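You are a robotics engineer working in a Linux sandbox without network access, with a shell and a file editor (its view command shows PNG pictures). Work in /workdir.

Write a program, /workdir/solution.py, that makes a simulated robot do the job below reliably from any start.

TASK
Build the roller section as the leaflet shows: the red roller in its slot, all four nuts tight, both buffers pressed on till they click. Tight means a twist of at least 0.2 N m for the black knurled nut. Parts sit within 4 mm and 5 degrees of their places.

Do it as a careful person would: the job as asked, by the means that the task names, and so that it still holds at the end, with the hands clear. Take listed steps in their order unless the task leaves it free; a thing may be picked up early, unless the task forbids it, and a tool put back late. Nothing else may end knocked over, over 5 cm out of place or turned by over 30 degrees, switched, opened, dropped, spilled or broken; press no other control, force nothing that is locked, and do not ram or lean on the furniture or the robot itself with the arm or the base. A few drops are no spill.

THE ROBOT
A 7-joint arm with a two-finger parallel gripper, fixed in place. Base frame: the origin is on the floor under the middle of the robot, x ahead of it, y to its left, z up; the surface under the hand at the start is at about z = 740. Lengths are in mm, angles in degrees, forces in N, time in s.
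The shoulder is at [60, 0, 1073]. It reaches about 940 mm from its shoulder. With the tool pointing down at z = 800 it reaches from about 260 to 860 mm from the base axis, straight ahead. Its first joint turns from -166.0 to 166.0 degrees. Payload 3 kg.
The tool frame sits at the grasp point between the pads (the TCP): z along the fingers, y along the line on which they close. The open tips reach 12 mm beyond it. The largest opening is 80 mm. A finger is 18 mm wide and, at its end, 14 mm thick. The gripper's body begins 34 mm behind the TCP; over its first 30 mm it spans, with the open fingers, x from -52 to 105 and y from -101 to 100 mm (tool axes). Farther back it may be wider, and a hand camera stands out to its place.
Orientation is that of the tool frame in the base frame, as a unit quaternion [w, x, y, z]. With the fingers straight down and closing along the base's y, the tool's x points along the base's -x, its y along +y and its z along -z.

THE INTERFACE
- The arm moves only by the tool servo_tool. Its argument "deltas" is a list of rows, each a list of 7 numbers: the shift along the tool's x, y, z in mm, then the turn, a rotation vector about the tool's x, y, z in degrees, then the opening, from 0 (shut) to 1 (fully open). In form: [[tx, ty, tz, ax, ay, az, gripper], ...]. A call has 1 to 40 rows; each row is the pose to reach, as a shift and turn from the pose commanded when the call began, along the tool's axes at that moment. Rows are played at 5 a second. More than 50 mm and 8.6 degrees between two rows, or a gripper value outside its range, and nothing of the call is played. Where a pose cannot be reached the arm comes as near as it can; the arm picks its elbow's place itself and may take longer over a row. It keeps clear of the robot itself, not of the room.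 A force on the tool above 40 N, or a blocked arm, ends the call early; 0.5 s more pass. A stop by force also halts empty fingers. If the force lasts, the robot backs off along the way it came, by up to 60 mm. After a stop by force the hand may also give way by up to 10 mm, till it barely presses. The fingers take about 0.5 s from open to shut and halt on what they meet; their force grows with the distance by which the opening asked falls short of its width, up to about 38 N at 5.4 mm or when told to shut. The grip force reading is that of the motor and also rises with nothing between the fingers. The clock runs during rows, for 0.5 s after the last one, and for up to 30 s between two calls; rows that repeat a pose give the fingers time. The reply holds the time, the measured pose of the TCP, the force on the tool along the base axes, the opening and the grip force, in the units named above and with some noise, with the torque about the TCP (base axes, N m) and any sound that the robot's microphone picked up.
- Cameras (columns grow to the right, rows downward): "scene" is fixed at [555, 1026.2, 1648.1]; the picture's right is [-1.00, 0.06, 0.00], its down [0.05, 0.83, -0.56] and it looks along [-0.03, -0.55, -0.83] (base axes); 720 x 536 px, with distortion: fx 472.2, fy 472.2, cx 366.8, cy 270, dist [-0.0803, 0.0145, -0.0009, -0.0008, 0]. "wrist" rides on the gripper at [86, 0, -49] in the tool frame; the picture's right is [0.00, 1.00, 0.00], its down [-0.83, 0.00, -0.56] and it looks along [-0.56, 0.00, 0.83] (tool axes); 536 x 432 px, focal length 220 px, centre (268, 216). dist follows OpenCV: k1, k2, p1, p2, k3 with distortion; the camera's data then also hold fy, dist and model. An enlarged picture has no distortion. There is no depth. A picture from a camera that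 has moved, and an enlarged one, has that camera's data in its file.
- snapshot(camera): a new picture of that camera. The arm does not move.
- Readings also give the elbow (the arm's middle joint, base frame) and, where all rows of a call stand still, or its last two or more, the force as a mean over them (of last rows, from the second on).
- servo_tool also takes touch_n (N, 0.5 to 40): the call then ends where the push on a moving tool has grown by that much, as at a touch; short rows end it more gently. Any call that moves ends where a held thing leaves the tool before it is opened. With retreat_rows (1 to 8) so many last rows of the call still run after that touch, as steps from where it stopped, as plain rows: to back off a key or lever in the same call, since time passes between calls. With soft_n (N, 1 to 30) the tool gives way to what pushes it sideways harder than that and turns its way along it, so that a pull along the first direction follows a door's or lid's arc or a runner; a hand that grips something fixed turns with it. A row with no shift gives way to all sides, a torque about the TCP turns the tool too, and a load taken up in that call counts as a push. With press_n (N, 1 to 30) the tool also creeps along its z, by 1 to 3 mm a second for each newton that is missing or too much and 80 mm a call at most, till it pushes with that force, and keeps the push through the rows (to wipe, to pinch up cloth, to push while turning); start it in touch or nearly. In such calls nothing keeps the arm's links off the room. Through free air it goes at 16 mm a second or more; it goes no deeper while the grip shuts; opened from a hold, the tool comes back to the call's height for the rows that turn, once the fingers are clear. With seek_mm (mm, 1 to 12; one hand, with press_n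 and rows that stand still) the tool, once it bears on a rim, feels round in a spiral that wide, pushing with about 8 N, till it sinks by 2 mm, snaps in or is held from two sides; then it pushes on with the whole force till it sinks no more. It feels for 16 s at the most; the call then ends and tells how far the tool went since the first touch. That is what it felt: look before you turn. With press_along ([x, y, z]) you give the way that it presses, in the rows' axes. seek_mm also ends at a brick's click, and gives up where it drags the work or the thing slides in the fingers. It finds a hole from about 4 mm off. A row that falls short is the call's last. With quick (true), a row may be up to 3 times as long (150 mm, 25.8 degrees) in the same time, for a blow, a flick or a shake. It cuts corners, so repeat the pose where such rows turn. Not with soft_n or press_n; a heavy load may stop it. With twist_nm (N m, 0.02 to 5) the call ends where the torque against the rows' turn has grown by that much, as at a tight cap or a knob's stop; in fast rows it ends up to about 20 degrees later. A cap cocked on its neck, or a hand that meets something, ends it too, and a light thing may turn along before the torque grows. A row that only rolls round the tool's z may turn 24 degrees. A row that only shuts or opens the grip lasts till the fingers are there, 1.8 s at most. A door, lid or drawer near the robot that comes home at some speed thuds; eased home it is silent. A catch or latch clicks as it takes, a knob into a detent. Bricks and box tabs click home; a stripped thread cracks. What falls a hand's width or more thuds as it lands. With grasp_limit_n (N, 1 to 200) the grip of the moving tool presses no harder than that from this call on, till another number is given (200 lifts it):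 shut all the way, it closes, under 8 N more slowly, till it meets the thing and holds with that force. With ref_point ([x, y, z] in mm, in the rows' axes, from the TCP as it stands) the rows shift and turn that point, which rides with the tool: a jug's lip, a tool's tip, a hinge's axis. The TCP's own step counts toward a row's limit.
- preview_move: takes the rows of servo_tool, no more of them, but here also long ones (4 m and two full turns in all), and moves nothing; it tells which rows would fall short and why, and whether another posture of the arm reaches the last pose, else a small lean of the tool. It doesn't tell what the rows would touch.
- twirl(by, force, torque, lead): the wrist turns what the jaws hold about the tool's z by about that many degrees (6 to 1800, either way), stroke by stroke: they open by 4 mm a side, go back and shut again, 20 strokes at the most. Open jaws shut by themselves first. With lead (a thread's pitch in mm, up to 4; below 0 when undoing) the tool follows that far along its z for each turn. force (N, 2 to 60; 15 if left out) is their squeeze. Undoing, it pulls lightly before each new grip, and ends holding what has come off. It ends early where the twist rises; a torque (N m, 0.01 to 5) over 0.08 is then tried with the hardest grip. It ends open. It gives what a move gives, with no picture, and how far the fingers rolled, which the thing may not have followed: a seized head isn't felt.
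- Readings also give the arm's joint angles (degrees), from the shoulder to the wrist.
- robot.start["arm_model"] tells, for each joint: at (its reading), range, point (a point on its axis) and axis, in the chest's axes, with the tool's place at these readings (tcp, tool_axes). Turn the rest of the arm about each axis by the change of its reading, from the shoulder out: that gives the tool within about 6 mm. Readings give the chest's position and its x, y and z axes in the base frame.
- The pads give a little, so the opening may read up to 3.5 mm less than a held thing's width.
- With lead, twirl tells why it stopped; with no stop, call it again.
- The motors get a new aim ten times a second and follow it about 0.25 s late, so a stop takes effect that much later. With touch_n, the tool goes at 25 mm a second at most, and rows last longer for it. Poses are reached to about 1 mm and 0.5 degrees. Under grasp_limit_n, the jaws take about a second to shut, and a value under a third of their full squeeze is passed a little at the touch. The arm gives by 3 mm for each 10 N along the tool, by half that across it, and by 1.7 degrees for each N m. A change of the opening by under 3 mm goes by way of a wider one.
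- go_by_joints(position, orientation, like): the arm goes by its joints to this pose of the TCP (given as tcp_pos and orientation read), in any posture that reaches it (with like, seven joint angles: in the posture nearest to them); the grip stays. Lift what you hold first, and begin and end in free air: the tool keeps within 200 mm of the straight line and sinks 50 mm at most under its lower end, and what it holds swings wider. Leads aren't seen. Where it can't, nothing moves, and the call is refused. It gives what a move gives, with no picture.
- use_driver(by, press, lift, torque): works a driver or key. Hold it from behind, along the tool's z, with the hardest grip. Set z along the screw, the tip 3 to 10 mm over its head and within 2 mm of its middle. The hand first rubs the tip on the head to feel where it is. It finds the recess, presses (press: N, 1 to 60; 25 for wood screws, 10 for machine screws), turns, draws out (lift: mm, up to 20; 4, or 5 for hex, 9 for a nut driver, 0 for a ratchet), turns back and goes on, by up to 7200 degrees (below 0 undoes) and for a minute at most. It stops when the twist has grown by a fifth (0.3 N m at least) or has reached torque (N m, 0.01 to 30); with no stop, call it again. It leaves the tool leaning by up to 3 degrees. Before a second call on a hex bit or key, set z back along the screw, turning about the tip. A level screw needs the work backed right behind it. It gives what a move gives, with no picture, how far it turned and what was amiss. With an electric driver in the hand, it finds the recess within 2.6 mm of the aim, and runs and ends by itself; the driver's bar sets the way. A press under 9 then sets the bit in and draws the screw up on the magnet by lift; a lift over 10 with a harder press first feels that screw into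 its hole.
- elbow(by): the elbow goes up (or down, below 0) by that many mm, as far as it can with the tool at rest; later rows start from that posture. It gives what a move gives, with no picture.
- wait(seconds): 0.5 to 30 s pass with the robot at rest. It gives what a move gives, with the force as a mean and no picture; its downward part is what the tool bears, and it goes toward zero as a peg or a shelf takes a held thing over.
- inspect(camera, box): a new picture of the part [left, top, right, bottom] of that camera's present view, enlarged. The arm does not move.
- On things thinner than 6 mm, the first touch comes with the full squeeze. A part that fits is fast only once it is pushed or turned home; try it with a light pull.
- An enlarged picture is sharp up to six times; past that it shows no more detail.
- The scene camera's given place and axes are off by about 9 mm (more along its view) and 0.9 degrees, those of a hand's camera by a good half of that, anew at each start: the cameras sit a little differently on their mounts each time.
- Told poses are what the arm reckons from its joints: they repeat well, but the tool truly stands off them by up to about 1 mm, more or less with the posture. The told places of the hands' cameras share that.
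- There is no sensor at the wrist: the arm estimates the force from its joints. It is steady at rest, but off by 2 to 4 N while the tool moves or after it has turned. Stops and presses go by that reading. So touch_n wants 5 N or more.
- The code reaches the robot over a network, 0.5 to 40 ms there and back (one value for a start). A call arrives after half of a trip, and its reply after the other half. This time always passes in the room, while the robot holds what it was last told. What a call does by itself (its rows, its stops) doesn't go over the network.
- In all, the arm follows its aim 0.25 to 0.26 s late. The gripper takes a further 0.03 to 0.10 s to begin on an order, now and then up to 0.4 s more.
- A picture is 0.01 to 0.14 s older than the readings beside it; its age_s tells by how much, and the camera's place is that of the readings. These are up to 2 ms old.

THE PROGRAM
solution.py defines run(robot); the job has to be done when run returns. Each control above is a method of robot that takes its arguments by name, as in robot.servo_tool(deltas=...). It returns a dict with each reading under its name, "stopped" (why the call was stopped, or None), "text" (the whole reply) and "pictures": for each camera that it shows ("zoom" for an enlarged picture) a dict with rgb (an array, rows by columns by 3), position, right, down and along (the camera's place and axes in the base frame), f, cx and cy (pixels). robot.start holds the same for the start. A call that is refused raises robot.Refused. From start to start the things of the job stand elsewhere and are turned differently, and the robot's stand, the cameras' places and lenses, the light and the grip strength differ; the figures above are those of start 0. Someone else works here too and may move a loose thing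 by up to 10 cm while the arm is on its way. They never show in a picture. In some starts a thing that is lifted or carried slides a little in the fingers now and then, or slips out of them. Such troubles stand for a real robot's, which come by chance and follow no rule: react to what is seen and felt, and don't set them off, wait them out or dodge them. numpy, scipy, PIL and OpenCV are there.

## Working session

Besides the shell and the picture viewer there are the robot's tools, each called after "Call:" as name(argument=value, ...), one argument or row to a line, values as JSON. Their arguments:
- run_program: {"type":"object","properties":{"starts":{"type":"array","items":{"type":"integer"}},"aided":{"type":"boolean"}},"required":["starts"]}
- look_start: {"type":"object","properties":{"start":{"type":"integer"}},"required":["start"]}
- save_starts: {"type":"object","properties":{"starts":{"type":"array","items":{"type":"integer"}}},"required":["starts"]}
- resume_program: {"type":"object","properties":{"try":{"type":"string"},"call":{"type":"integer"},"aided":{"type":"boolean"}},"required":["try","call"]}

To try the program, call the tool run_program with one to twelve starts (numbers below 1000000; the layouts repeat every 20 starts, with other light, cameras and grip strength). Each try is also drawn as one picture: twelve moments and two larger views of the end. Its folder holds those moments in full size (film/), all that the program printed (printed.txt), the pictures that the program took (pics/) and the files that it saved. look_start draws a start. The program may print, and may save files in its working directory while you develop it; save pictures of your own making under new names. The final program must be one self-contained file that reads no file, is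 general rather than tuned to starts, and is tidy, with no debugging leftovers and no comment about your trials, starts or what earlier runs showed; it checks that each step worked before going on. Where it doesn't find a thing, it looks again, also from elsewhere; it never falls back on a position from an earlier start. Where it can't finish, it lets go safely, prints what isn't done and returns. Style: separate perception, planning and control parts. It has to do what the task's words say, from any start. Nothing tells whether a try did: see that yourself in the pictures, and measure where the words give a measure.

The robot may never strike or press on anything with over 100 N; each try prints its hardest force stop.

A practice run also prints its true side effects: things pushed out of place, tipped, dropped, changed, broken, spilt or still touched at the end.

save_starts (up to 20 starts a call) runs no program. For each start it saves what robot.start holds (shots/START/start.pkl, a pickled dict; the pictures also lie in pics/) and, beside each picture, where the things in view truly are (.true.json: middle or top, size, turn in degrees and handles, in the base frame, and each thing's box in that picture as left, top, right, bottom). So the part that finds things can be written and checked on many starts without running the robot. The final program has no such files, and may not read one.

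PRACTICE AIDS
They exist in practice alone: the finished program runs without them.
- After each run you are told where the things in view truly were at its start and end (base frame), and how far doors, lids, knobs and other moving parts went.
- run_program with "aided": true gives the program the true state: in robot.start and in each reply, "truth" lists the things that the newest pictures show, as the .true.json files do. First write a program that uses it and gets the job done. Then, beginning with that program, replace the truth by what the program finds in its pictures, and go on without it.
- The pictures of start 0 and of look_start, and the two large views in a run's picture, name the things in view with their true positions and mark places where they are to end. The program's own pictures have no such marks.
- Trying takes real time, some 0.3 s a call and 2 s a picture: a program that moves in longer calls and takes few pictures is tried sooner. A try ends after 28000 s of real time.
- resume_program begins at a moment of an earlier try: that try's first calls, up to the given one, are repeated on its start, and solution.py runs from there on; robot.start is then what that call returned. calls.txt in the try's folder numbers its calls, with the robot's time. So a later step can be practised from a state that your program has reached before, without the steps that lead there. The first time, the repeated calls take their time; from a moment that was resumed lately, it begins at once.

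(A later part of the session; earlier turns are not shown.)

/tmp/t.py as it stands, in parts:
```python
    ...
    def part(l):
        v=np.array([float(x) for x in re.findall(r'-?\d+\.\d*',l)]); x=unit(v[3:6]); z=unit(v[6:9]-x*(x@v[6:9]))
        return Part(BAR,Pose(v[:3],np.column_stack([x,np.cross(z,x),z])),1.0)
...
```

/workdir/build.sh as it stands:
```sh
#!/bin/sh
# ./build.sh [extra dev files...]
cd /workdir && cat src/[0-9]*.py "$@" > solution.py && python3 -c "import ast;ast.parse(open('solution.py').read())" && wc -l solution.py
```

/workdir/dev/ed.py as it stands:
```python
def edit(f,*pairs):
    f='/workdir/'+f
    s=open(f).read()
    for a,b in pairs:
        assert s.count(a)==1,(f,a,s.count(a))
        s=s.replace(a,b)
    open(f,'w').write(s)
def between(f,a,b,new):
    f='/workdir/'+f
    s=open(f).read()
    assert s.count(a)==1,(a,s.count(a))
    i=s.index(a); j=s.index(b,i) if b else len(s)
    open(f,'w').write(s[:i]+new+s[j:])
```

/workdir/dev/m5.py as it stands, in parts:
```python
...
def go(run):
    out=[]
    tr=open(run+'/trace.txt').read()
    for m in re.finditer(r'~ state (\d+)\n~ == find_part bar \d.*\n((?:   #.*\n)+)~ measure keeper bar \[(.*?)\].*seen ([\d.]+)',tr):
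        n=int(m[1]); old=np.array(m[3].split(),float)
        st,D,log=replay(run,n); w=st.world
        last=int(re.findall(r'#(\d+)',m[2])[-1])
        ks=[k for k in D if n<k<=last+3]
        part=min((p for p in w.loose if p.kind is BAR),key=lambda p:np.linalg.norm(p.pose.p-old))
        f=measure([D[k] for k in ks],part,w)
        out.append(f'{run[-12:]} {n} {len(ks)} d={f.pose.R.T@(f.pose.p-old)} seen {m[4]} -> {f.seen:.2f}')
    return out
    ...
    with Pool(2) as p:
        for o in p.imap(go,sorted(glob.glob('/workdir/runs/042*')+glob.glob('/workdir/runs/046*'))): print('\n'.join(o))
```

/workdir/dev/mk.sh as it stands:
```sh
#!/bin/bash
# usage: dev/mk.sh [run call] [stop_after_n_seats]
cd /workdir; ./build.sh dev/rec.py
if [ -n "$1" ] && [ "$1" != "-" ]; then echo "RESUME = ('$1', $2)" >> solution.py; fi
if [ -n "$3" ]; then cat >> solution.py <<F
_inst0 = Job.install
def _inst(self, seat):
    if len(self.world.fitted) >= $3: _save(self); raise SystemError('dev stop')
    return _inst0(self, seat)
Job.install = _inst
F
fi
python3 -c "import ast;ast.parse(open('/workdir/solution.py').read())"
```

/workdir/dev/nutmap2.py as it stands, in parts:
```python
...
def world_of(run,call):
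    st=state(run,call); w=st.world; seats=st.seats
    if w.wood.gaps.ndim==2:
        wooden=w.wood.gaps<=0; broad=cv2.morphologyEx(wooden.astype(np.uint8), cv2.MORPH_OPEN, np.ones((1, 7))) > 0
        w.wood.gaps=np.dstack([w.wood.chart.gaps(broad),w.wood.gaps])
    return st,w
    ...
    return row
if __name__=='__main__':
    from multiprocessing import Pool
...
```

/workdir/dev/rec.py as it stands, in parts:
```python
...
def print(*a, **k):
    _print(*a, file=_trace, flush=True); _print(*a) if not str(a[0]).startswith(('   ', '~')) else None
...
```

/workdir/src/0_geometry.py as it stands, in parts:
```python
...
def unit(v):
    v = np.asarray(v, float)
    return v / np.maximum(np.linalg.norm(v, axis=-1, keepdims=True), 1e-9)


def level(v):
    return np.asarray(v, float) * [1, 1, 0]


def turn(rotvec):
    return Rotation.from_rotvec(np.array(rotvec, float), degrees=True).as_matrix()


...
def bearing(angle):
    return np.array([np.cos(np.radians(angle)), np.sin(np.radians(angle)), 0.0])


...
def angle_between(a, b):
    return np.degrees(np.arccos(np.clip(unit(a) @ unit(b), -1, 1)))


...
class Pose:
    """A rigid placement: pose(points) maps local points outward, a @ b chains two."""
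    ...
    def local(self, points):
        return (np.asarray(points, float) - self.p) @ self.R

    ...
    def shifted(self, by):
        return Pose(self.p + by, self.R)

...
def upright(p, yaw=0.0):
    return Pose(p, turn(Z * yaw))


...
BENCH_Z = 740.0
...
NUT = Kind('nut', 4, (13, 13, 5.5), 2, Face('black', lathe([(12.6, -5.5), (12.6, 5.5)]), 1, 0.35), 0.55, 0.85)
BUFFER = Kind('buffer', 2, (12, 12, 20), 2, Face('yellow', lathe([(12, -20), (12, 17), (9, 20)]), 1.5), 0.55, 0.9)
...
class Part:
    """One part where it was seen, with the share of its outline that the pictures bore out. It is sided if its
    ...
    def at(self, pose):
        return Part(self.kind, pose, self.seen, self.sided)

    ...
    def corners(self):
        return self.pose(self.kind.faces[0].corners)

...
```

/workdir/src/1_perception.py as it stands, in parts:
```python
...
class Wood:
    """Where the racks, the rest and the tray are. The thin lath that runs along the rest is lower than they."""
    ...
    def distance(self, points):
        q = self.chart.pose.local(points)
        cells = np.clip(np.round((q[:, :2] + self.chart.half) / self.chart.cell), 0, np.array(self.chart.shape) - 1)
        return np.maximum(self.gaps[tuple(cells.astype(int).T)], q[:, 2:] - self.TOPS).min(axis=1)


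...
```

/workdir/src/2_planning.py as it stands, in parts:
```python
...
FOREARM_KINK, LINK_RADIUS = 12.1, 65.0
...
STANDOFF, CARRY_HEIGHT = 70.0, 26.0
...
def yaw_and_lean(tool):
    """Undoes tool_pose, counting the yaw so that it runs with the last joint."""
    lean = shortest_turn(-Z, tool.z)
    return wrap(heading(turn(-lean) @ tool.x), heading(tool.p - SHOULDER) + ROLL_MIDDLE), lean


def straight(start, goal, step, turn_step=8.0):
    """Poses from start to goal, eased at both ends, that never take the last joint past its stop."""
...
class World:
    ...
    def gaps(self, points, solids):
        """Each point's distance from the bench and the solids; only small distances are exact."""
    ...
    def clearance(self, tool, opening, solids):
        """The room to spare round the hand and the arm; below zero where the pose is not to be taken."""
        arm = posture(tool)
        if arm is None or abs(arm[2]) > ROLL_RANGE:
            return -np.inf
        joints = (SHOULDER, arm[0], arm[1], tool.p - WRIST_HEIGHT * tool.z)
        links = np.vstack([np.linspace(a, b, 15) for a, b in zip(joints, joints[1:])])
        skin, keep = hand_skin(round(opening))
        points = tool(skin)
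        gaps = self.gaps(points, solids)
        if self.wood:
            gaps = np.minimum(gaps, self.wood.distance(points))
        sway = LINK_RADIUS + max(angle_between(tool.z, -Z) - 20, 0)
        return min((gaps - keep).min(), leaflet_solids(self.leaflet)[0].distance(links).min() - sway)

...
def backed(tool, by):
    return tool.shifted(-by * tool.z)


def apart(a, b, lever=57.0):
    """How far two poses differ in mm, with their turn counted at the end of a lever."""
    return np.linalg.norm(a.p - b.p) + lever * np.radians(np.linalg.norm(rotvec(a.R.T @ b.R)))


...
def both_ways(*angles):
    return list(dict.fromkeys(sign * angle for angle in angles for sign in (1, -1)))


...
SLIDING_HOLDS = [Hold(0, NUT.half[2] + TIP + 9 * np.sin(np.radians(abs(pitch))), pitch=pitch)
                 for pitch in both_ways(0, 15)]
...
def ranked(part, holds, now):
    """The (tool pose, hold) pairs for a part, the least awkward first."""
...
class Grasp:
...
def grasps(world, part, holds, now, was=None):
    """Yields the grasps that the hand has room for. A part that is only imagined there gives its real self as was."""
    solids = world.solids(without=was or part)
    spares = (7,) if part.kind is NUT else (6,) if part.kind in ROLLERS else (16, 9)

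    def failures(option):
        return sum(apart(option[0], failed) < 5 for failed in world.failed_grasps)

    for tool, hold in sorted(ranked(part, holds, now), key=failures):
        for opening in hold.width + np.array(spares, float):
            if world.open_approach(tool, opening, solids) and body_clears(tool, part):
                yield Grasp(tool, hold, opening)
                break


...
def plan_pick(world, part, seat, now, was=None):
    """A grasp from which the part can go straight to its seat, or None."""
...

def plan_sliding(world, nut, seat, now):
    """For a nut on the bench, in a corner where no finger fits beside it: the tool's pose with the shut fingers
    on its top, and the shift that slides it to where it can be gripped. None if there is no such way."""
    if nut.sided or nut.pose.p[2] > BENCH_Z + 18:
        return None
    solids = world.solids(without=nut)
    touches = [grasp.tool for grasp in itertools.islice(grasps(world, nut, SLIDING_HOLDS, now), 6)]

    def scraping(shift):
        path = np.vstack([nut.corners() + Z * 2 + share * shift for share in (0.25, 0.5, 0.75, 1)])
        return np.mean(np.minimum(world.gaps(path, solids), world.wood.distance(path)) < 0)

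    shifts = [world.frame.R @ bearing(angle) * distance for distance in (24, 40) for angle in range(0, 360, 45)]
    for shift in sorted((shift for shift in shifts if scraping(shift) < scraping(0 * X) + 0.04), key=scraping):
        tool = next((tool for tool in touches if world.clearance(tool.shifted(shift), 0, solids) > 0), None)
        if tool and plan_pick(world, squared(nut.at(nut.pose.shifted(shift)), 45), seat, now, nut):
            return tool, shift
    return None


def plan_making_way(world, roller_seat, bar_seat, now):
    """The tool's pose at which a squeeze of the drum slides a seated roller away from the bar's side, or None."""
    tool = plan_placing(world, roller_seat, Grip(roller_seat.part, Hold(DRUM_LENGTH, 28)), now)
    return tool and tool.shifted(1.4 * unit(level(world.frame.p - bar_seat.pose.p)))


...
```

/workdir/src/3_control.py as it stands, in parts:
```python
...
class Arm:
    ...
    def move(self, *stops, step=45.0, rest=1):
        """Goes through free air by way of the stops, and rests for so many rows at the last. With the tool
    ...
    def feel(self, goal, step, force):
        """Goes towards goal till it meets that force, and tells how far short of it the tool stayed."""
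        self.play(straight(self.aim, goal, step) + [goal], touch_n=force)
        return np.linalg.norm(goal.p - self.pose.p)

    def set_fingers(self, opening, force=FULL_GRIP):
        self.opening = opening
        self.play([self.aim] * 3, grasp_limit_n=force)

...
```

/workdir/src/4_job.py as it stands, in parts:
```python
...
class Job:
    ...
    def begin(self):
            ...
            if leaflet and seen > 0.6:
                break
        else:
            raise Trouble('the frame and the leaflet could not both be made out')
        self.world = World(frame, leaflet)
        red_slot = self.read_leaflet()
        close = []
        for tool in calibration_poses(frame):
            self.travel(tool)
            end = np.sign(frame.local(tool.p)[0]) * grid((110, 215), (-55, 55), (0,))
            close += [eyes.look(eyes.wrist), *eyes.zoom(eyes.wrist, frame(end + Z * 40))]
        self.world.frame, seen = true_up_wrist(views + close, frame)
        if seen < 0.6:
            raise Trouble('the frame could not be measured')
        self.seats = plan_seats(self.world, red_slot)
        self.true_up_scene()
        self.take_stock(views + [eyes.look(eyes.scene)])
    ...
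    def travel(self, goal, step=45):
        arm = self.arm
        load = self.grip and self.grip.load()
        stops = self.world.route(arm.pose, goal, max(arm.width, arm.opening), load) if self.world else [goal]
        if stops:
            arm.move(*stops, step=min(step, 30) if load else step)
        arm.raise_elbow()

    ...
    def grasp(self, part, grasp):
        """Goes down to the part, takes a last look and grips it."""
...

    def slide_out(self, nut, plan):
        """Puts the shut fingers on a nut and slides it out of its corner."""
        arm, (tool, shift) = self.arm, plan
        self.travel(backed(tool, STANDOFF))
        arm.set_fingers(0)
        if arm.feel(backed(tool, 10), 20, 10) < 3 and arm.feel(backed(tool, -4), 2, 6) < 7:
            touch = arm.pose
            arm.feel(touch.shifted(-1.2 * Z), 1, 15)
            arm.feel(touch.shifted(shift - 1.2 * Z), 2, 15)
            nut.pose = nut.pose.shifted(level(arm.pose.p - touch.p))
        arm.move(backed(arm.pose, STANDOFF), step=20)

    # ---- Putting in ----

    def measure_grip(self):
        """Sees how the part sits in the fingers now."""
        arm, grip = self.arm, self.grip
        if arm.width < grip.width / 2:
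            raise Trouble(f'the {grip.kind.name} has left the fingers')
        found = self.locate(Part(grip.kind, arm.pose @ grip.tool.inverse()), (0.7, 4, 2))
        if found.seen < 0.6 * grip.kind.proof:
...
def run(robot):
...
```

```bash
cd /workdir/dev; cp -r ../src ../backup/src_049; python3 - <<'E'
from ed import *
edit('src/2_planning.py',('''        sway = LINK_RADIUS + max(angle_between(tool.z, -Z) - 20, 0)
''','''        # A slanting tool makes the arm sway, the more so if the wrist is nearly straight.
        sway = LINK_RADIUS + max(angle_between(tool.z, -Z) - (20 if arm[3] > 20 else 0), 0)
'''),
('''    """Yields the grasps that the hand has room for. A part that is only imagined there gives its real self as was."""
''','''    """Yields the grasps that the hand has room for, those that failed before last of all. A part that is only
    imagined there gives its real self as was."""
'''),
('''    def failures(option):
        return sum(apart(option[0], failed) < 5 for failed in world.failed_grasps)

    for tool, hold in sorted(ranked(part, holds, now), key=failures):
''','''    def failures(option):
        return sum(apart(option[0], failed) < 9 for failed in world.failed_grasps)

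    for tool, hold in sorted((option for option in ranked(part, holds, now) if failures(option) < 2), key=failures):
'''))
between('src/2_planning.py','def plan_sliding(','def plan_making_way(','''def plan_sliding(world, nut, seat, now):
    """For a nut that stands on edge, or lies in a corner where no finger fits beside it: the tool's pose with the
    shut fingers on its top, the shift that tips it over or slides it out, and where it then lies. Or None."""
    solids, heights = world.solids(without=nut), nut.corners()[:, 2]
    if nut.sided or heights.min() > BENCH_Z + Wood.TOPS[0]:
        return None
    top, flat = (upright((*nut.pose.p[:2], z)) for z in (heights.max() - NUT.half[2], heights.min() + NUT.half[2]))
    touches = [grasp.tool for grasp in itertools.islice(grasps(world, nut.at(top), SLIDING_HOLDS, now, nut), 6)]

    def scraping(shift):
        path = np.vstack([nut.at(flat).corners() + Z * 2 + share * shift for share in (0.25, 0.5, 0.75, 1)])
        return np.mean(np.minimum(world.gaps(path, solids), world.wood.distance(path)) < 0)

    shifts = [world.frame.R @ bearing(angle) * distance for distance in (24, 40) for angle in range(0, 360, 45)]
    if abs(nut.pose.z[2]) < 0.5:
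        shifts = [unit(level(nut.pose.z)) * distance for distance in both_ways(20)]
    for shift in sorted((shift for shift in shifts if scraping(shift) < scraping(0 * X) + 0.04), key=scraping):
        tool = next((tool for tool in touches if world.clearance(tool.shifted(shift), 0, solids) > 0), None)
        if tool and plan_pick(world, nut.at(flat.shifted(shift)), seat, now, nut):
            return tool, shift, flat.shifted(shift)
    return None


''')
between('src/4_job.py','    def slide_out(','    # ---- Putting in','''    def slide_out(self, nut, plan):
        """Puts the shut fingers lightly on a nut, and slides it out of its corner or tips it over."""
        arm, (tool, shift, lying) = self.arm, plan
        self.world.failed_grasps.append(tool)
        self.travel(backed(tool, STANDOFF))
        arm.set_fingers(0)
        if arm.feel(backed(tool, 10), 20, 10) < 3 and arm.feel(backed(tool, -4), 2, 6) < 7:
            touch = arm.pose.shifted(-1.2 * Z)
            arm.feel(touch, 1, 15)
            arm.feel(touch.shifted(shift), 2, 20)
            nut.pose = lying
        arm.move(backed(arm.pose, STANDOFF), step=20)

''')
edit('src/4_job.py',("        self.world.failed_grasps.append(tool)\n        self.travel","        self.travel"))
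E
cat > p7.py <<'E'
from nutmap2 import *
import re,time
def go(run):
    out=[]; tr=open(run+'/trace.txt').read()
    for m in re.finditer(r'~ state (\d+)\n~ == find_part (bar \d|roller \d).*\n(?:   #.*\n)+~ measure .*? \[(.*?)\] x\[(.*?)\] z\[(.*?)\].*\n~ plan_pick tool \[(.*?)\].*array\(\[(.*?)\]',tr):
        st,w=world_of(run,int(m[1])); p,x,z,tp,lean=(np.array(m[k].replace(',',' ').split(),float) for k in (3,4,5,6,7))
        seat=next(s for s in st.seats if s.name==m[2]); part=min((q for q in w.loose if q.kind is seat.kind),key=lambda q:np.linalg.norm(q.pose.p-p))
        part.pose=Pose(p,Rotation.from_matrix(np.column_stack([x,np.cross(z,x),z])).as_matrix())
        g=plan_pick(w,part,seat,st.arm.pose)
        if not g or np.linalg.norm(g.tool.p-tp)>1: out.append(f'{run[-12:]} {m[2]} was {tp} {lean} now {g and (g.tool.p,yaw_and_lean(g.tool))}')
        else: out.append('')
    return out
if __name__=='__main__':
    from multiprocessing import Pool
    with Pool(2) as p:
        for o in p.imap(go,sorted(glob.glob('/workdir/runs/046*'))): print(len(o),'\n'.join(x for x in o if x))
E
python3 p7.py; python3 - <<'E'
from nutmap2 import *
import time
st,w=world_of('049_start138',589)
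w.failed_grasps=[]
from load import G
nut=Part(NUT,Pose((488.88,373.97,753.42),w.frame.R@turn(X*90)),.93); w.loose=[nut]+[p for p in w.loose if p.kind is BUFFER]
for f in (plan_pick,plan_sliding,plan_freeing):
    t=time.time(); r=f(w,nut,st.seats[9],st.arm.pose); print(f.__name__,r,time.time()-t)
    if r and f is plan_sliding: print(w.frame.local(r[0].p),yaw_and_lean(r[0]),w.frame.R.T@r[1])
    if r and f is plan_freeing: print(w.frame.local(r[0].tool.p),yaw_and_lean(r[0].tool))
E
```

```text
7 
7 
7 
7 046_start127 roller 3 was [ 704.79 -459.08  788.45] [-15.     0.02   0.  ] now (array([ 703.81, -463.87,  789.05]), (np.float64(270.0), array([-0., -3.,  0.])))
7 
7 
7 
7 
7 
7 
7 
7 
plan_pick None 0.006767749786376953
plan_sliding (<Pose object at 0x7fb2a3763fb0>, array([14.12, 14.17,  0.  ]), <Pose object at 0x7fb2a376ab70>) 1.2933588027954102
[ 2.48 95.11 38.12] (np.float64(225.0), array([ 0., -0.,  0.])) [ -0.   -20.    -0.02]
plan_freeing (<Grasp object at 0x7fb2a3b2de10>, <Seat object at 0x7fb2bcb49b00>) 8.806688785552979
[ 2.46 95.13 25.51] (np.float64(225.10365953579122), array([ 0.07, -0.01,  0.  ]))
```

```bash
cd /workdir; dev/mk.sh 046_start138 600 11; cat dev/dropat.py >> solution.py; echo "ATTEMPTS=30; PER=14; SPOTS=[(174,120,48),(-28,112,48),(60,135,48),(-30,150,48),(155,135,48),(-42,100,48),(192,105,48),(-150,125,48),(165,150,48),(100,128,48),(-35,120,48),(100,86,50),(240,40,60),(-170,100,50)]" >> solution.py
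```

```text
2035 solution.py
```

Call:
resume_program(
  try="046_start138",
  call=600,
)

```text
start 138: the program ran to its end; ended at 1960 s after 391 calls; force stops 0; side effects: none; picture: runs/050_start138/film.png
truly, at the start (base frame, mm): grey drum roller middle [695.0, 90.0, 770.0], turned 135.0 degrees; grey drum roller middle [599.0, 186.0, 770.0], turned 135.0 degrees; grey drum roller middle [827.0, 170.0, 770.0], turned 135.0 degrees; red brake roller middle [647.0, 138.0, 770.0], turned 135.0 degrees; grey drum roller middle [779.0, 218.0, 770.0], turned 135.0 degrees; blue keeper bar middle [400.0, 431.0, 758.0], turned 134.0 degrees; blue keeper bar middle [357.0, 383.0, 752.0], turned 138.0 degrees; black knurled nut middle [377.0, 653.0, 753.0], turned 132.0 degrees; black knurled nut middle [345.0, 685.0, 753.0], turned 129.0 degrees; yellow end buffer middle [289.0, 745.0, 768.0], turned 134.0 degrees; black knurled nut middle [340.0, 629.0, 753.0], turned 135.0 degrees; black knurled nut middle [301.0, 668.0, 753.0], turned 135.0 degrees; yellow end buffer middle [260.0, 692.0, 768.0], turned 142.0 degrees; leaflet middle [351.0, 201.0, 873.0], turned 135.0 degrees
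truly, at the end (base frame, mm): grey drum roller middle [650.0, 348.0, 782.0], turned 135.0 degrees; grey drum roller middle [605.0, 394.0, 782.0], turned 135.0 degrees; grey drum roller middle [560.0, 439.0, 782.0], turned 135.0 degrees; red brake roller middle [514.0, 484.0, 782.0], turned 135.0 degrees; grey drum roller middle [469.0, 530.0, 782.0], turned 135.0 degrees; blue keeper bar middle [591.0, 471.0, 790.0], turned 135.0 degrees; blue keeper bar middle [526.0, 406.0, 790.0], turned 135.0 degrees; black knurled nut middle [722.0, 339.0, 800.0], turned 108.0 degrees; black knurled nut middle [459.0, 602.0, 800.0], turned 108.0 degrees; yellow end buffer middle [289.0, 745.0, 768.0], turned 134.0 degrees; black knurled nut middle [395.0, 538.0, 800.0], turned 76.0 degrees; black knurled nut middle [658.0, 275.0, 800.0], turned 111.0 degrees; yellow end buffer middle [260.0, 692.0, 768.0], turned 142.0 degrees; leaflet middle [351.0, 201.0, 873.0], turned 135.0 degrees
  found nut frame [147. 110.   7.] axes up [ 0. -0.  1.] seen 1.00
  slide_out
  found nut frame [123. 110.   7.] axes up [-0. -0.  1.] seen 0.97
DROP nut 4 174 120 48
nut 4: dropped
  found nut frame [ 51. 121.  13.] axes up [-0.  1.  0.] seen 1.00
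  slide_out
  found nut frame [ 49. 103.   7.] axes up [-0. -0.  1.] seen 0.98
DROP nut 4 -28 112 48
nut 4: dropped
  found nut frame [-28. 113.  21.] axes up [ 0. -0.  1.] seen 0.99
DROP nut 4 60 135 48
nut 4: dropped
  found nut frame [ 60. 138.  11.] axes up [ 0. -0.  1.] seen 1.00
DROP nut 4 -30 150 48
nut 4: dropped
  found nut frame [-30. 149.  20.] axes up [-0.  0.  1.] seen 0.99
DROP nut 4 155 135 48
nut 4: dropped
  found nut frame [155. 135.  11.] axes up [-0. -0.  1.] seen 0.99
DROP nut 4 -42 100 48
nut 4: dropped
  found nut frame [-42. 101.  20.] axes up [ 0. -0.  1.] seen 0.95
DROP nut 4 192 105 48
nut 4: dropped
  found nut frame [192. 105.  21.] axes up [ 0. -0.  1.] seen 1.00
DROP nut 4 -150 125 48
nut 4: dropped
  found nut frame [-149.  127.    6.] axes up [0. 0. 1.] seen 0.99
  slide_out
  found nut frame [-126.  128.    6.] axes up [-0.  0.  1.] seen 0.98
DROP nut 4 165 150 48
nut 4: dropped
  found nut frame [155. 156.  15.] axes up [0. 1. 0.] seen 1.00
  slide_out
  found nut frame [138. 155.   6.] axes up [0. 0. 1.] seen 0.99
DROP nut 4 100 128 48
nut 4: dropped
  found nut frame [108.  71.  10.] axes up [ 0.06 -0.31  0.95] seen 0.94
DROP nut 4 -35 120 48
nut 4: dropped
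  found nut frame [-56. 141.  15.] axes up [0. 1. 0.] seen 0.99
  slide_out
  found nut frame [-75. 144.   7.] axes up [0. 0. 1.] seen 0.99
DROP nut 4 100 86 50
nut 4: dropped
  found nut frame [99. 87.  7.] axes up [-0.   -0.08  1.  ] seen 0.98
DROP nut 4 240 40 60
nut 4: dropped
  found nut frame [272.  38.  14.] axes up [-0. -0.  1.] seen 1.00
DROP nut 4 -170 100 50
nut 4: dropped
  found nut frame [-171.  100.    8.] axes up [-0. -0.  1.] seen 0.98
Traceback (most recent call last):
  File "solution.py", line 1959, in run
    try: _run(REC)
         ~~~~^^^^^
  File "solution.py", line 1925, in run
    job.build()
    ~~~~~~~~~^^
  File "solution.py", line 1900, in build
    self.install(seat)
    ~~~~~~~~~~~~^^^^^^
  File "solution.py", line 2039, in _inst
    if len(self.world.fitted) >= 11: _save(self); raise SystemError('dev stop')
                                                  ^^^^^^^^^^^^^^^^^^^^^^^^^^^^^
SystemError: dev stop

real time 645.8286550045013
```

```bash
cd /workdir; cp -r src backup/src_050; grep "~ state" runs/050_start138/trace.txt | tail -3; N=$(grep "~ state" runs/050_start138/trace.txt | tail -2 | head -1 | cut -d' ' -f3); echo $N; dev/mk.sh 050_start138 $N
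```

```text
~ state 942
~ state 965
~ state 990
965
2035 solution.py
```

Call:
resume_program(
  try="050_start138",
  call=965,
)

```text
start 138: the program ran to its end; ended at 2170 s after 163 calls; force stops 0; side effects: none; picture: runs/051_start138/film.png
truly, at the start (base frame, mm): grey drum roller middle [695.0, 90.0, 770.0], turned 135.0 degrees; grey drum roller middle [599.0, 186.0, 770.0], turned 135.0 degrees; grey drum roller middle [827.0, 170.0, 770.0], turned 135.0 degrees; red brake roller middle [647.0, 138.0, 770.0], turned 135.0 degrees; grey drum roller middle [779.0, 218.0, 770.0], turned 135.0 degrees; blue keeper bar middle [400.0, 431.0, 758.0], turned 134.0 degrees; blue keeper bar middle [357.0, 383.0, 752.0], turned 138.0 degrees; black knurled nut middle [377.0, 653.0, 753.0], turned 132.0 degrees; black knurled nut middle [345.0, 685.0, 753.0], turned 129.0 degrees; yellow end buffer middle [289.0, 745.0, 768.0], turned 134.0 degrees; black knurled nut middle [340.0, 629.0, 753.0], turned 135.0 degrees; black knurled nut middle [301.0, 668.0, 753.0], turned 135.0 degrees; yellow end buffer middle [260.0, 692.0, 768.0], turned 142.0 degrees; leaflet middle [351.0, 201.0, 873.0], turned 135.0 degrees
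truly, at the end (base frame, mm): grey drum roller middle [650.0, 348.0, 782.0], turned 135.0 degrees; grey drum roller middle [605.0, 394.0, 782.0], turned 135.0 degrees; grey drum roller middle [560.0, 439.0, 782.0], turned 135.0 degrees; red brake roller middle [514.0, 484.0, 782.0], turned 135.0 degrees; grey drum roller middle [469.0, 530.0, 782.0], turned 135.0 degrees; blue keeper bar middle [591.0, 471.0, 790.0], turned 135.0 degrees; blue keeper bar middle [526.0, 406.0, 790.0], turned 135.0 degrees; black knurled nut middle [722.0, 339.0, 800.0], turned 108.0 degrees; black knurled nut middle [459.0, 602.0, 800.0], turned 108.0 degrees; yellow end buffer middle [422.0, 602.0, 810.0], turned 135.0 degrees; black knurled nut middle [395.0, 538.0, 800.0], turned 57.0 degrees; black knurled nut middle [658.0, 275.0, 800.0], turned 111.0 degrees; yellow end buffer middle [395.0, 576.0, 810.0], turned 98.0 degrees; leaflet middle [351.0, 201.0, 873.0], turned 135.0 degrees
The roller section is built.
real time 175.84896802902222
```

```bash
cd /workdir; awk '/== place nut 4/{f=1} /== find_part buffer 1/{f=0} f' runs/051_start138/trace.txt | cut -c1-175 | sed -n '1,34p'; echo ...; awk '/== place nut 4/{f=1} /== find_part buffer 1/{f=0} f' runs/051_start138/trace.txt | cut -c1-150 | tail -42; echo; tail -22 runs/050_start138/trace.txt | cut -c1-200
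```

```text
~ == place nut 4 real 24
   #18 servo n=21  p=[394.2, 539.0, 843.6] F=[-0.3, 0.2, -1.7] M=0.01 w=25.3 q3=11 q7=-130 t=1936.5 
   #19 servo n=5 {'touch_n': 10} p=[394.0, 539.2, 832.0] F=[1.6, 0.1, -0.1] M=0.06 w=25.3 q3=11 q7=-130 t=1938.1 
   #20 servo n=3  p=[394.1, 539.2, 832.1] F=[1.8, 0.3, -0.4] M=0.05 w=25.3 q3=11 q7=-130 t=1939.2 ['mean force: [1.65, 0.35, -0.41]']
~ == measure_grip  real 32
~ measure_grip (array([-0.35, -0.2 , 12.42]), array([ 1.92, -2.8 ,  0.04]), 'part', array([393.79, 539.18, 819.86]))
   #22 servo n=10  p=[395.2, 538.7, 843.4] F=[1.1, -0.1, 0.1] M=0.0 w=25.3 q3=4 q7=-94 t=1942.2 
   #23 servo n=5 {'touch_n': 10} p=[395.1, 538.8, 832.1] F=[0.6, -0.7, 1.4] M=0.11 w=25.3 q3=4 q7=-94 t=1943.7 
   #24 servo n=3  p=[395.0, 538.7, 832.2] F=[0.9, -0.7, 1.5] M=0.09 w=25.3 q3=4 q7=-94 t=1944.8 ['mean force: [0.72, -0.66, 1.47]']
~ == measure_grip  real 36
~ measure_grip (array([-0.62, -0.31, 12.52]), array([ 2.72, -4.48,  0.02]), 'part', array([393.98, 539.18, 819.71]))
   #26 servo n=3  p=[395.7, 537.9, 832.1] F=[-0.4, 0.7, 0.8] M=0.01 w=25.3 q3=5 q7=-95 t=1946.0 ['mean force: [-0.43, 0.49, 0.79]']
   #27 servo n=11 {'touch_n': 6} p=[395.6, 538.7, 821.0] F=[-1.8, -1.1, 3.1] M=0.1 w=25.0 q3=5 q7=-95 t=1948.7 
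   #28 servo n=3 {'grasp_limit_n': 200} p=[395.7, 538.7, 820.2] F=[-0.9, -1.9, -0.4] M=-0.1 w=34.9 q3=5 q7=-94 t=1949.9 ['mean force: [-0.83, -1.48, 0.38]']
   #29 servo n=10  p=[395.9, 538.8, 879.5] F=[0.9, -1.9, -0.6] M=-0.1 w=34.9 q3=6 q7=-94 t=1952.4 
~ == tighten nut 4 real 40
   #30 servo n=12  p=[394.4, 539.1, 863.4] F=[-0.1, -1.0, 1.0] M=-0.02 w=34.9 q3=13 q7=-143 t=1955.4 
~ locate nut (array([-0.57,  0.13,  3.62]), array([-0.88,  0.9 , -0.  ]), np.float64(1.0))
   #32 servo n=7  p=[394.9, 538.7, 832.7] F=[-0.6, -1.4, 1.1] M=0.12 w=32.0 q3=12 q7=-143 t=1957.4 ['mean force: [-0.15, -1.35, 0.99]']
   #33 servo n=8 {'touch_n': 7} p=[394.7, 538.6, 819.4] F=[1.0, 0.7, -1.8] M=-0.04 w=32.0 q3=12 q7=-143 t=1959.6 
   #34 servo n=3 {'grasp_limit_n': 30} p=[394.6, 538.7, 819.3] F=[0.8, 0.7, 1.2] M=-0.02 w=25.3 q3=12 q7=-143 t=1960.7 ['mean force: [0.83, 0.48, 1.15]']
   #35 servo n=7 {'twist_nm': 1.0} p=[394.7, 539.1, 818.6] F=[-1.2, -0.5, 1.8] M=-0.14 w=25.3 q3=-20 q7=5 t=1962.6 
   #36 servo n=9  p=[394.2, 539.0, 818.9] F=[-1.0, 0.1, 0.5] M=-0.06 w=32.3 q3=11 q7=-144 t=1965.2 
   #37 servo n=3 {'grasp_limit_n': 30} p=[394.3, 538.7, 818.7] F=[-0.8, -2.7, 3.1] M=-0.05 w=25.6 q3=11 q7=-143 t=1966.3 ['mean force: [-0.83, -2.79, 3.26]']
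   #38 servo n=7 {'twist_nm': 1.0} p=[394.9, 539.1, 817.9] F=[-0.3, 3.5, 1.6] M=-0.01 w=25.6 q3=-20 q7=5 t=1968.2 
   #39 servo n=9  p=[394.4, 538.9, 818.0] F=[-1.0, 0.2, -1.7] M=-0.08 w=32.6 q3=11 q7=-143 t=1970.7 
   #40 servo n=3 {'grasp_limit_n': 30} p=[394.5, 538.7, 817.9] F=[-0.3, -0.3, -1.0] M=0.0 w=25.0 q3=11 q7=-143 t=1971.9 ['mean force: [-0.49, 0.12, -1.01]']
   #41 servo n=7 {'twist_nm': 1.0} p=[394.8, 539.1, 817.3] F=[2.4, 1.7, 2.3] M=-0.07 w=25.0 q3=-20 q7=4 t=1973.8 
   #42 servo n=9  p=[394.0, 539.4, 817.6] F=[0.3, 0.5, 0.2] M=0.02 w=32.0 q3=12 q7=-143 t=1976.4 
   #43 servo n=3 {'grasp_limit_n': 30} p=[394.5, 538.5, 817.6] F=[2.7, -2.4, 1.0] M=0.02 w=25.6 q3=12 q7=-143 t=1977.6 ['mean force: [2.43, -2.3, 1.05]']
   #44 servo n=7 {'twist_nm': 1.0} p=[394.9, 539.0, 816.6] F=[0.3, 3.4, 3.2] M=-0.12 w=25.6 q3=-20 q7=5 t=1979.5 
   #45 servo n=9  p=[393.8, 539.1, 817.6] F=[-0.4, -0.1, -0.5] M=0.08 w=31.7 q3=11 q7=-143 t=1982.2 
   #46 servo n=3 {'grasp_limit_n': 30} p=[394.2, 538.5, 817.4] F=[0.1, -0.6, 1.7] M=0.02 w=25.0 q3=11 q7=-143 t=1983.3 ['mean force: [-0.19, -0.61, 1.25]']
   #47 servo n=7 {'twist_nm': 1.0} p=[395.0, 539.0, 816.3] F=[0.0, 2.5, 2.6] M=-0.22 w=25.0 q3=-20 q7=5 t=1985.2 
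...
   #70 servo n=3 {'grasp_limit_n': 30} p=[394.2, 538.5, 812.9] F=[-0.3, -4.7, 2.4] M=0.06 w=25.0 q3=14 q7=-141 t=2032.6 ['mean force: [-0.12, -3.7, 2.
   #71 servo n=7 {'twist_nm': 1.0} p=[394.8, 539.1, 812.3] F=[-0.7, -0.6, 5.8] M=0.15 w=25.3 q3=-16 q7=6 t=2034.5 
   #72 servo n=9  p=[393.9, 538.9, 811.8] F=[-1.8, 0.1, 0.6] M=-0.01 w=32.3 q3=15 q7=-140 t=2037.2 
   #73 servo n=3 {'grasp_limit_n': 30} p=[394.3, 538.7, 811.3] F=[-0.9, -2.3, 2.0] M=-0.04 w=25.3 q3=15 q7=-140 t=2038.4 ['mean force: [-0.49, -2.59, 
   #74 servo n=7 {'twist_nm': 1.0} p=[394.7, 539.3, 811.1] F=[0.6, 0.0, 2.6] M=0.3 w=25.0 q3=-18 q7=5 t=2040.3 
   #75 servo n=9  p=[394.1, 539.3, 811.0] F=[1.3, 0.1, 0.4] M=0.0 w=32.0 q3=14 q7=-141 t=2042.8 
   #76 servo n=3 {'grasp_limit_n': 30} p=[394.4, 538.9, 811.2] F=[0.7, -1.2, 0.9] M=0.19 w=25.6 q3=14 q7=-141 t=2044.0 ['mean force: [0.45, -0.86, 0.7
   #77 servo n=1  p=[394.4, 538.9, 811.2] F=[1.1, -0.3, 0.6] M=0.13 w=25.6 q3=14 q7=-138 t=2044.7 
   #78 servo n=1  p=[394.3, 538.9, 811.2] F=[0.9, 1.3, 1.0] M=0.0 w=25.3 q3=13 q7=-136 t=2045.4 
   #79 servo n=1  p=[394.3, 538.9, 811.2] F=[-0.3, 0.5, 0.7] M=0.02 w=25.3 q3=13 q7=-133 t=2046.2 
   #80 servo n=1  p=[394.2, 538.9, 811.2] F=[-0.6, 0.7, -0.8] M=0.09 w=25.0 q3=12 q7=-130 t=2046.9 
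   #81 servo n=1  p=[394.2, 538.9, 811.2] F=[0.9, -0.5, 1.2] M=0.2 w=25.0 q3=12 q7=-128 t=2047.6 
   #82 servo n=1  p=[394.1, 538.9, 811.2] F=[0.3, -1.4, 1.8] M=0.27 w=25.0 q3=11 q7=-125 t=2048.3 
   #83 servo n=1  p=[394.1, 538.9, 811.2] F=[0.9, 1.0, -0.5] M=0.27 w=25.3 q3=11 q7=-122 t=2049.1 
   #84 servo n=1  p=[394.0, 539.0, 811.1] F=[-0.3, 0.9, -0.4] M=0.37 w=25.6 q3=10 q7=-120 t=2049.8 
   #85 servo n=8  p=[393.8, 539.5, 811.1] F=[0.0, -0.3, 0.4] M=0.16 w=25.6 q3=2 q7=-86 t=2051.9 
   #86 servo n=5  p=[393.6, 538.5, 810.8] F=[0.6, 0.4, 0.3] M=-0.01 w=31.4 q3=14 q7=-140 t=2053.7 
   #87 servo n=3 {'grasp_limit_n': 30} p=[394.0, 538.4, 811.0] F=[-2.3, -0.6, 1.5] M=0.15 w=25.6 q3=14 q7=-140 t=2054.9 ['mean force: [-1.71, -0.93, 0
   #88 servo n=1  p=[394.3, 538.7, 811.3] F=[1.5, 1.7, -2.5] M=0.16 w=25.6 q3=14 q7=-138 t=2056.3 
   #89 servo n=1  p=[394.1, 538.7, 811.4] F=[0.8, 0.2, -1.4] M=0.15 w=25.3 q3=14 q7=-136 t=2057.1 
   #90 servo n=1  p=[394.3, 538.8, 811.5] F=[1.1, 0.0, -0.5] M=0.09 w=25.3 q3=13 q7=-133 t=2057.8 
   #91 servo n=1  p=[394.3, 538.9, 811.6] F=[1.0, 1.2, 0.3] M=0.21 w=25.0 q3=13 q7=-130 t=2058.5 
   #92 servo n=1  p=[394.3, 538.9, 811.7] F=[1.5, -0.4, -0.4] M=0.16 w=25.0 q3=12 q7=-128 t=2059.3 
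   #93 servo n=1  p=[394.2, 538.9, 811.8] F=[1.8, 0.6, -1.3] M=0.32 w=25.0 q3=12 q7=-125 t=2060.0 
   #94 servo n=1  p=[394.1, 538.7, 811.7] F=[1.5, 1.7, -1.6] M=0.32 w=25.3 q3=11 q7=-122 t=2060.7 
   #95 servo n=1  p=[394.0, 538.7, 811.7] F=[0.1, 0.1, -0.4] M=0.22 w=25.3 q3=11 q7=-120 t=2061.5 
   #96 servo n=8  p=[394.5, 538.9, 812.6] F=[-1.0, -1.5, 3.1] M=-0.03 w=25.3 q3=3 q7=-86 t=2064.3 
   #97 servo n=5  p=[394.3, 539.3, 811.8] F=[0.4, -0.4, 0.3] M=0.0 w=32.3 q3=14 q7=-141 t=2066.1 
   #98 servo n=3 {'grasp_limit_n': 30} p=[394.4, 538.8, 811.9] F=[2.2, -2.3, 0.3] M=0.09 w=25.6 q3=14 q7=-141 t=2067.2 ['mean force: [1.9, -1.66, 0.33
   #99 servo n=1  p=[394.4, 538.8, 811.9] F=[2.5, -0.8, 1.6] M=0.11 w=25.6 q3=14 q7=-138 t=2067.9 
   #100 servo n=1  p=[394.4, 538.8, 811.9] F=[1.4, 1.0, 0.6] M=-0.04 w=25.3 q3=13 q7=-135 t=2068.7 
   #101 servo n=1  p=[394.3, 538.8, 811.9] F=[0.9, 1.6, -0.4] M=0.01 w=25.3 q3=13 q7=-132 t=2069.4 
   #102 servo n=1  p=[394.3, 538.8, 811.9] F=[1.5, 0.3, -0.7] M=0.14 w=25.0 q3=12 q7=-130 t=2070.1 
   #103 servo n=1  p=[394.2, 538.8, 811.9] F=[1.0, -1.2, 0.5] M=0.14 w=25.0 q3=12 q7=-127 t=2070.8 
   #104 servo n=1  p=[394.1, 538.8, 811.9] F=[1.4, 0.8, 0.9] M=0.35 w=25.0 q3=12 q7=-125 t=2071.6 
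   #105 servo n=1  p=[394.0, 538.9, 811.9] F=[0.4, -0.1, 0.9] M=0.25 w=25.3 q3=11 q7=-122 t=2072.3 
   #106 servo n=1  p=[393.9, 538.9, 811.9] F=[0.8, 0.3, 0.4] M=0.14 w=25.3 q3=10 q7=-119 t=2073.0 
   #107 servo n=8  p=[394.2, 539.2, 811.8] F=[1.4, 1.8, 0.9] M=0.31 w=25.6 q3=2 q7=-86 t=2075.1 
   #108 servo n=5  p=[394.1, 539.2, 811.6] F=[0.3, 0.4, 0.9] M=0.06 w=31.7 q3=14 q7=-140 t=2076.9 
   #109 servo n=10  p=[393.9, 539.1, 871.2] F=[0.4, 0.4, -0.9] M=0.0 w=31.7 q3=17 q7=-141 t=2079.4 
~ locate nut (array([-0.4 , -0.31,  0.52]), array([-0.98, -1.34,  0.  ]), np.float64(1.0))
~ state 1075

   #387 servo n=3  p=[393.9, 538.7, 831.9] F=[0.7, -0.8, 1.8] M=-0.07 w=25.0 q3=-17 q7=-11 t=1946.8 ['mean force: [0.96, -0.37, 1.68]']
   #388 servo n=11 {'touch_n': 6} p=[393.8, 539.1, 820.7] F=[0.2, 1.5, -0.6] M=-0.03 w=25.0 q3=-16 q7=-11 t=1949.5 
   #389 servo n=3 {'grasp_limit_n': 200} p=[393.8, 539.1, 820.7] F=[0.1, 1.4, -0.3] M=-0.03 w=34.9 q3=-16 q7=-11 t=1950.8 ['mean force: [0.15, 1.43, -0.33]']
   #390 servo n=10  p=[394.1, 539.1, 880.6] F=[-0.9, 0.0, -2.7] M=0.05 w=34.9 q3=-18 q7=-9 t=1953.4 
~ state 990
   #391 servo n=28  p=[565.7, 446.0, 1080.1] F=[0.8, 2.0, -2.6] M=0.09 w=34.9 q3=-12 q7=-158 t=1959.6 
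Traceback (most recent call last):
  File "solution.py", line 1959, in run
    try: _run(REC)
         ~~~~^^^^^
  File "solution.py", line 1925, in run
    job.build()
    ~~~~~~~~~^^
  File "solution.py", line 1900, in build
    self.install(seat)
    ~~~~~~~~~~~~^^^^^^
  File "solution.py", line 2039, in _inst
    if len(self.world.fitted) >= 11: _save(self); raise SystemError('dev stop')
                                                  ^^^^^^^^^^^^^^^^^^^^^^^^^^^^^
SystemError: dev stop

real time 645.8286550045013
```

```bash
cd /workdir; awk '/~ state 965/{f=1} f' runs/050_start138/trace.txt | grep -v "^~ find_parts\|buffer" | cut -c1-200 | head -34; echo; head -34 runs/051_start138/trace.txt | grep -v "^~ find_parts\|buffer"| cut -c1-200; cat dev/flip.py
```

```text
~ state 965
~ == find_part nut 4 real 596
~ == survey  real 596
   #366 servo n=13  p=[632.8, 237.4, 1079.6] F=[1.6, 1.4, 1.2] M=0.04 w=41.3 q3=-12 q7=-2 t=1896.4 
   #368 servo n=15  p=[261.1, 549.8, 1081.3] F=[2.4, 2.2, -1.1] M=-0.01 w=41.3 q3=14 q7=1 t=1900.0 
   #370 servo n=10  p=[418.7, 367.8, 1080.7] F=[1.2, 1.4, 0.2] M=0.06 w=41.3 q3=3 q7=-0 t=1902.7 
~ find_leaflet (array([419.44, 270.79, 741.4 ]), np.float64(135.26587369913028)) (1.7s)
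~     nut [607.65 249.27 745.97] x[-0.71  0.7   0.13] z[ 0.05 -0.13  0.99] seen 1.00 (2.1s)
   #373 servo n=22  p=[664.7, 304.8, 863.0] F=[2.3, 0.0, 0.0] M=0.15 w=80.0 q3=-7 q7=-111 t=1916.1 
   #375 servo n=6  p=[600.1, 242.5, 860.9] F=[2.0, 2.1, -1.8] M=0.1 w=80.0 q3=-7 q7=-114 t=1918.0 
~ measure nut [608.28 248.51 747.42] x[-0.71  0.71 -0.  ] z[-0.  0.  1.] seen 0.98 (0.1s)
  found nut frame [-171.  100.    8.] axes up [-0. -0.  1.] seen 0.98
~ plan_pick tool [608.28 248.51 759.92] yaw/lean (np.float64(240.1063217833526), array([-0., -0.,  0.])) open 33.0 w 26 (0.2s)
   #377 servo n=14  p=[608.1, 249.1, 830.1] F=[1.7, 0.8, -0.1] M=-0.08 w=80.0 q3=-20 q7=-47 t=1921.7 
   #378 servo n=6 {'touch_n': 10} p=[608.7, 248.7, 784.4] F=[-0.4, -0.3, 0.4] M=0.17 w=33.0 q3=-17 q7=-48 t=1924.4 
~ last look [-0.36  0.2  -0.84]
   #380 servo n=10 {'touch_n': 7} p=[607.8, 248.1, 759.7] F=[1.1, 1.2, 0.7] M=-0.05 w=33.0 q3=-16 q7=-49 t=1927.0 
   #381 servo n=3 {'grasp_limit_n': 200} p=[607.9, 248.2, 759.2] F=[0.7, 0.0, 0.4] M=-0.03 w=25.0 q3=-15 q7=-49 t=1928.4 ['mean force: [0.62, 0.4, 0.82]']
   #382 servo n=6  p=[608.1, 247.8, 784.2] F=[-0.7, -0.6, -2.3] M=-0.11 w=25.0 q3=-16 q7=-48 t=1930.1 
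~ == place nut 4 real 625
   #383 servo n=35  p=[393.9, 539.0, 843.9] F=[-0.3, -0.2, -2.1] M=-0.03 w=25.0 q3=-17 q7=-11 t=1942.9 
   #384 servo n=5 {'touch_n': 10} p=[393.8, 538.8, 831.4] F=[1.0, 0.8, 2.5] M=-0.06 w=25.0 q3=-16 q7=-11 t=1944.4 
   #385 servo n=3  p=[393.9, 538.8, 831.5] F=[0.8, 1.2, 2.1] M=-0.08 w=25.0 q3=-16 q7=-11 t=1945.5 ['mean force: [0.87, 1.06, 2.17]']
~ == measure_grip  real 639
~ measure_grip (array([ 0.04,  0.08, 12.46]), array([-0.65, -0.4 , -0.03]), 'part', array([393.65, 539.12, 818.85]))
   #387 servo n=3  p=[393.9, 538.7, 831.9] F=[0.7, -0.8, 1.8] M=-0.07 w=25.0 q3=-17 q7=-11 t=1946.8 ['mean force: [0.96, -0.37, 1.68]']
   #388 servo n=11 {'touch_n': 6} p=[393.8, 539.1, 820.7] F=[0.2, 1.5, -0.6] M=-0.03 w=25.0 q3=-16 q7=-11 t=1949.5 
   #389 servo n=3 {'grasp_limit_n': 200} p=[393.8, 539.1, 820.7] F=[0.1, 1.4, -0.3] M=-0.03 w=34.9 q3=-16 q7=-11 t=1950.8 ['mean force: [0.15, 1.43, -0.33]']
   #390 servo n=10  p=[394.1, 539.1, 880.6] F=[-0.9, 0.0, -2.7] M=0.05 w=34.9 q3=-18 q7=-9 t=1953.4 
~ state 990
   #391 servo n=28  p=[565.7, 446.0, 1080.1] F=[0.8, 2.0, -2.6] M=0.09 w=34.9 q3=-12 q7=-158 t=1959.6 
Traceback (most recent call last):
  File "solution.py", line 1959, in run
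    try: _run(REC)

~ state 965
~ == find_part nut 4 real 0
~ == survey  real 0
   #1 servo n=13  p=[634.1, 240.4, 1089.3] F=[0.9, 0.9, 1.2] M=0.04 w=40.6 q3=-11 q7=-1 t=1897.9 
   #3 servo n=15  p=[260.8, 550.8, 1079.8] F=[0.7, 0.2, 0.8] M=-0.02 w=40.6 q3=15 q7=2 t=1901.6 
   #5 servo n=9  p=[417.0, 368.4, 1079.9] F=[-0.4, 1.3, 0.6] M=0.03 w=40.6 q3=4 q7=-0 t=1904.0 
~ find_leaflet (array([419.27, 271.14, 741.27]), np.float64(135.25471896637706)) (1.4s)
~     nut [372.9  412.05 748.3 ] x[-0.71  0.69  0.13] z[ 0.01 -0.17  0.99] seen 1.00 (1.9s)
   #8 servo n=22  p=[428.7, 467.9, 863.3] F=[2.4, -1.1, -0.1] M=0.16 w=79.7 q3=2 q7=-82 t=1916.2 
   #10 servo n=6  p=[366.0, 404.6, 862.7] F=[1.9, 1.4, -1.7] M=0.14 w=79.7 q3=1 q7=-82 t=1918.0 
~ measure nut [372.62 411.74 748.43] x[-0.71  0.71 -0.05] z[-0.08 -0.02  1.  ] seen 0.97 (0.0s)
~ plan_pick tool [371.61 411.54 760.89] yaw/lean (np.float64(375.10512499686064), array([ 0.93, -4.66,  0.  ])) open 33.0 w 26 (0.1s)
   #12 servo n=12  p=[365.7, 409.9, 830.8] F=[2.7, 0.4, -1.9] M=0.1 w=79.7 q3=8 q7=-129 t=1921.3 
   #13 servo n=6 {'touch_n': 10} p=[369.4, 411.0, 784.7] F=[-0.8, 0.2, 1.5] M=0.02 w=32.6 q3=4 q7=-128 t=1924.0 
~ last look [ 0.18 -0.14  0.15]
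   #15 servo n=9 {'touch_n': 7} p=[371.9, 411.0, 760.8] F=[0.6, -0.4, 0.3] M=-0.02 w=32.6 q3=2 q7=-127 t=1926.4 
   #16 servo n=3 {'grasp_limit_n': 200} p=[371.9, 411.0, 760.8] F=[1.0, -0.5, 0.6] M=-0.02 w=25.3 q3=2 q7=-127 t=1927.7 ['mean force: [0.92, -0.34, 0.41]']
   #17 servo n=6  p=[371.6, 410.8, 786.1] F=[0.8, -1.5, -2.7] M=-0.09 w=25.3 q3=4 q7=-128 t=1929.4 
~ == place nut 4 real 24
   #18 servo n=21  p=[394.2, 539.0, 843.6] F=[-0.3, 0.2, -1.7] M=0.01 w=25.3 q3=11 q7=-130 t=1936.5 
   #19 servo n=5 {'touch_n': 10} p=[394.0, 539.2, 832.0] F=[1.6, 0.1, -0.1] M=0.06 w=25.3 q3=11 q7=-130 t=1938.1 
   #20 servo n=3  p=[394.1, 539.2, 832.1] F=[1.8, 0.3, -0.4] M=0.05 w=25.3 q3=11 q7=-130 t=1939.2 ['mean force: [1.65, 0.35, -0.41]']
~ == measure_grip  real 32
~ measure_grip (array([-0.35, -0.2 , 12.42]), array([ 1.92, -2.8 ,  0.04]), 'part', array([393.79, 539.18, 819.86]))
   #22 servo n=10  p=[395.2, 538.7, 843.4] F=[1.1, -0.1, 0.1] M=0.0 w=25.3 q3=4 q7=-94 t=1942.2 
   #23 servo n=5 {'touch_n': 10} p=[395.1, 538.8, 832.1] F=[0.6, -0.7, 1.4] M=0.11 w=25.3 q3=4 q7=-94 t=1943.7 
   #24 servo n=3  p=[395.0, 538.7, 832.2] F=[0.9, -0.7, 1.5] M=0.09 w=25.3 q3=4 q7=-94 t=1944.8 ['mean force: [0.72, -0.66, 1.47]']
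import sys,time; sys.path.insert(0,'/workdir/dev')
from load import *
def go(a):
    run,call,k=a
    st=state(run,call); w=st.world; seats=st.seats; seat=seats[k]; w.fitted=[s.part for s in seats[:k]]; w.loose=[p for p in w.loose if p.kind is BUFFER]
    part=Part(NUT,seat.part.pose.turned(X*180),1.0,True); now=tool_pose(seat.pose.p+Z*70,heading(seat.pose.p-SHOULDER)+330); msg=f'{run} {seat.name}:'; t0=time.time()
    for n in range(4):
        if plan_pick(w,part,seat,now): msg+=' pick'; break
        r=plan_freeing(w,part,seat,now)
        if not r: msg+=' FAIL'; break
        g,rest=r; grip=Grip(part,g.hold); put=plan_placing(w,rest,grip,g.tool)
        try:
            w.route(now,backed(g.tool,70),80); w.route(g.tool.shifted(Z*25),put.shifted(Z*29),g.hold.width,grip.load()); ok=''
        except Trouble: ok='NOWAY'
        d=lambda t:f'{angle_between(t.z,-Z):.0f}@{wrap(heading(-t.z)-heading(t.p-SHOULDER)):.0f} roll {posture(t)[2]:.0f}'
        msg+=f' [{d(g.tool)} -> {w.frame.local(rest.pose.p)[:2].round()} up {rest.pose.z[2]:.2f} {d(put)} {ok}]'; part=rest.part; now=put.shifted(Z*60)
    return msg+f' {time.time()-t0:.0f}s'
if __name__=='__main__':
    from multiprocessing import Pool
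    with Pool(2) as p:
        for o in p.imap(go,[(r,c,k) for r,c in (('037_start105',299),('037_start101',300),('037_start111',615)) for k in (7,8,9,10)]): print(o)
```

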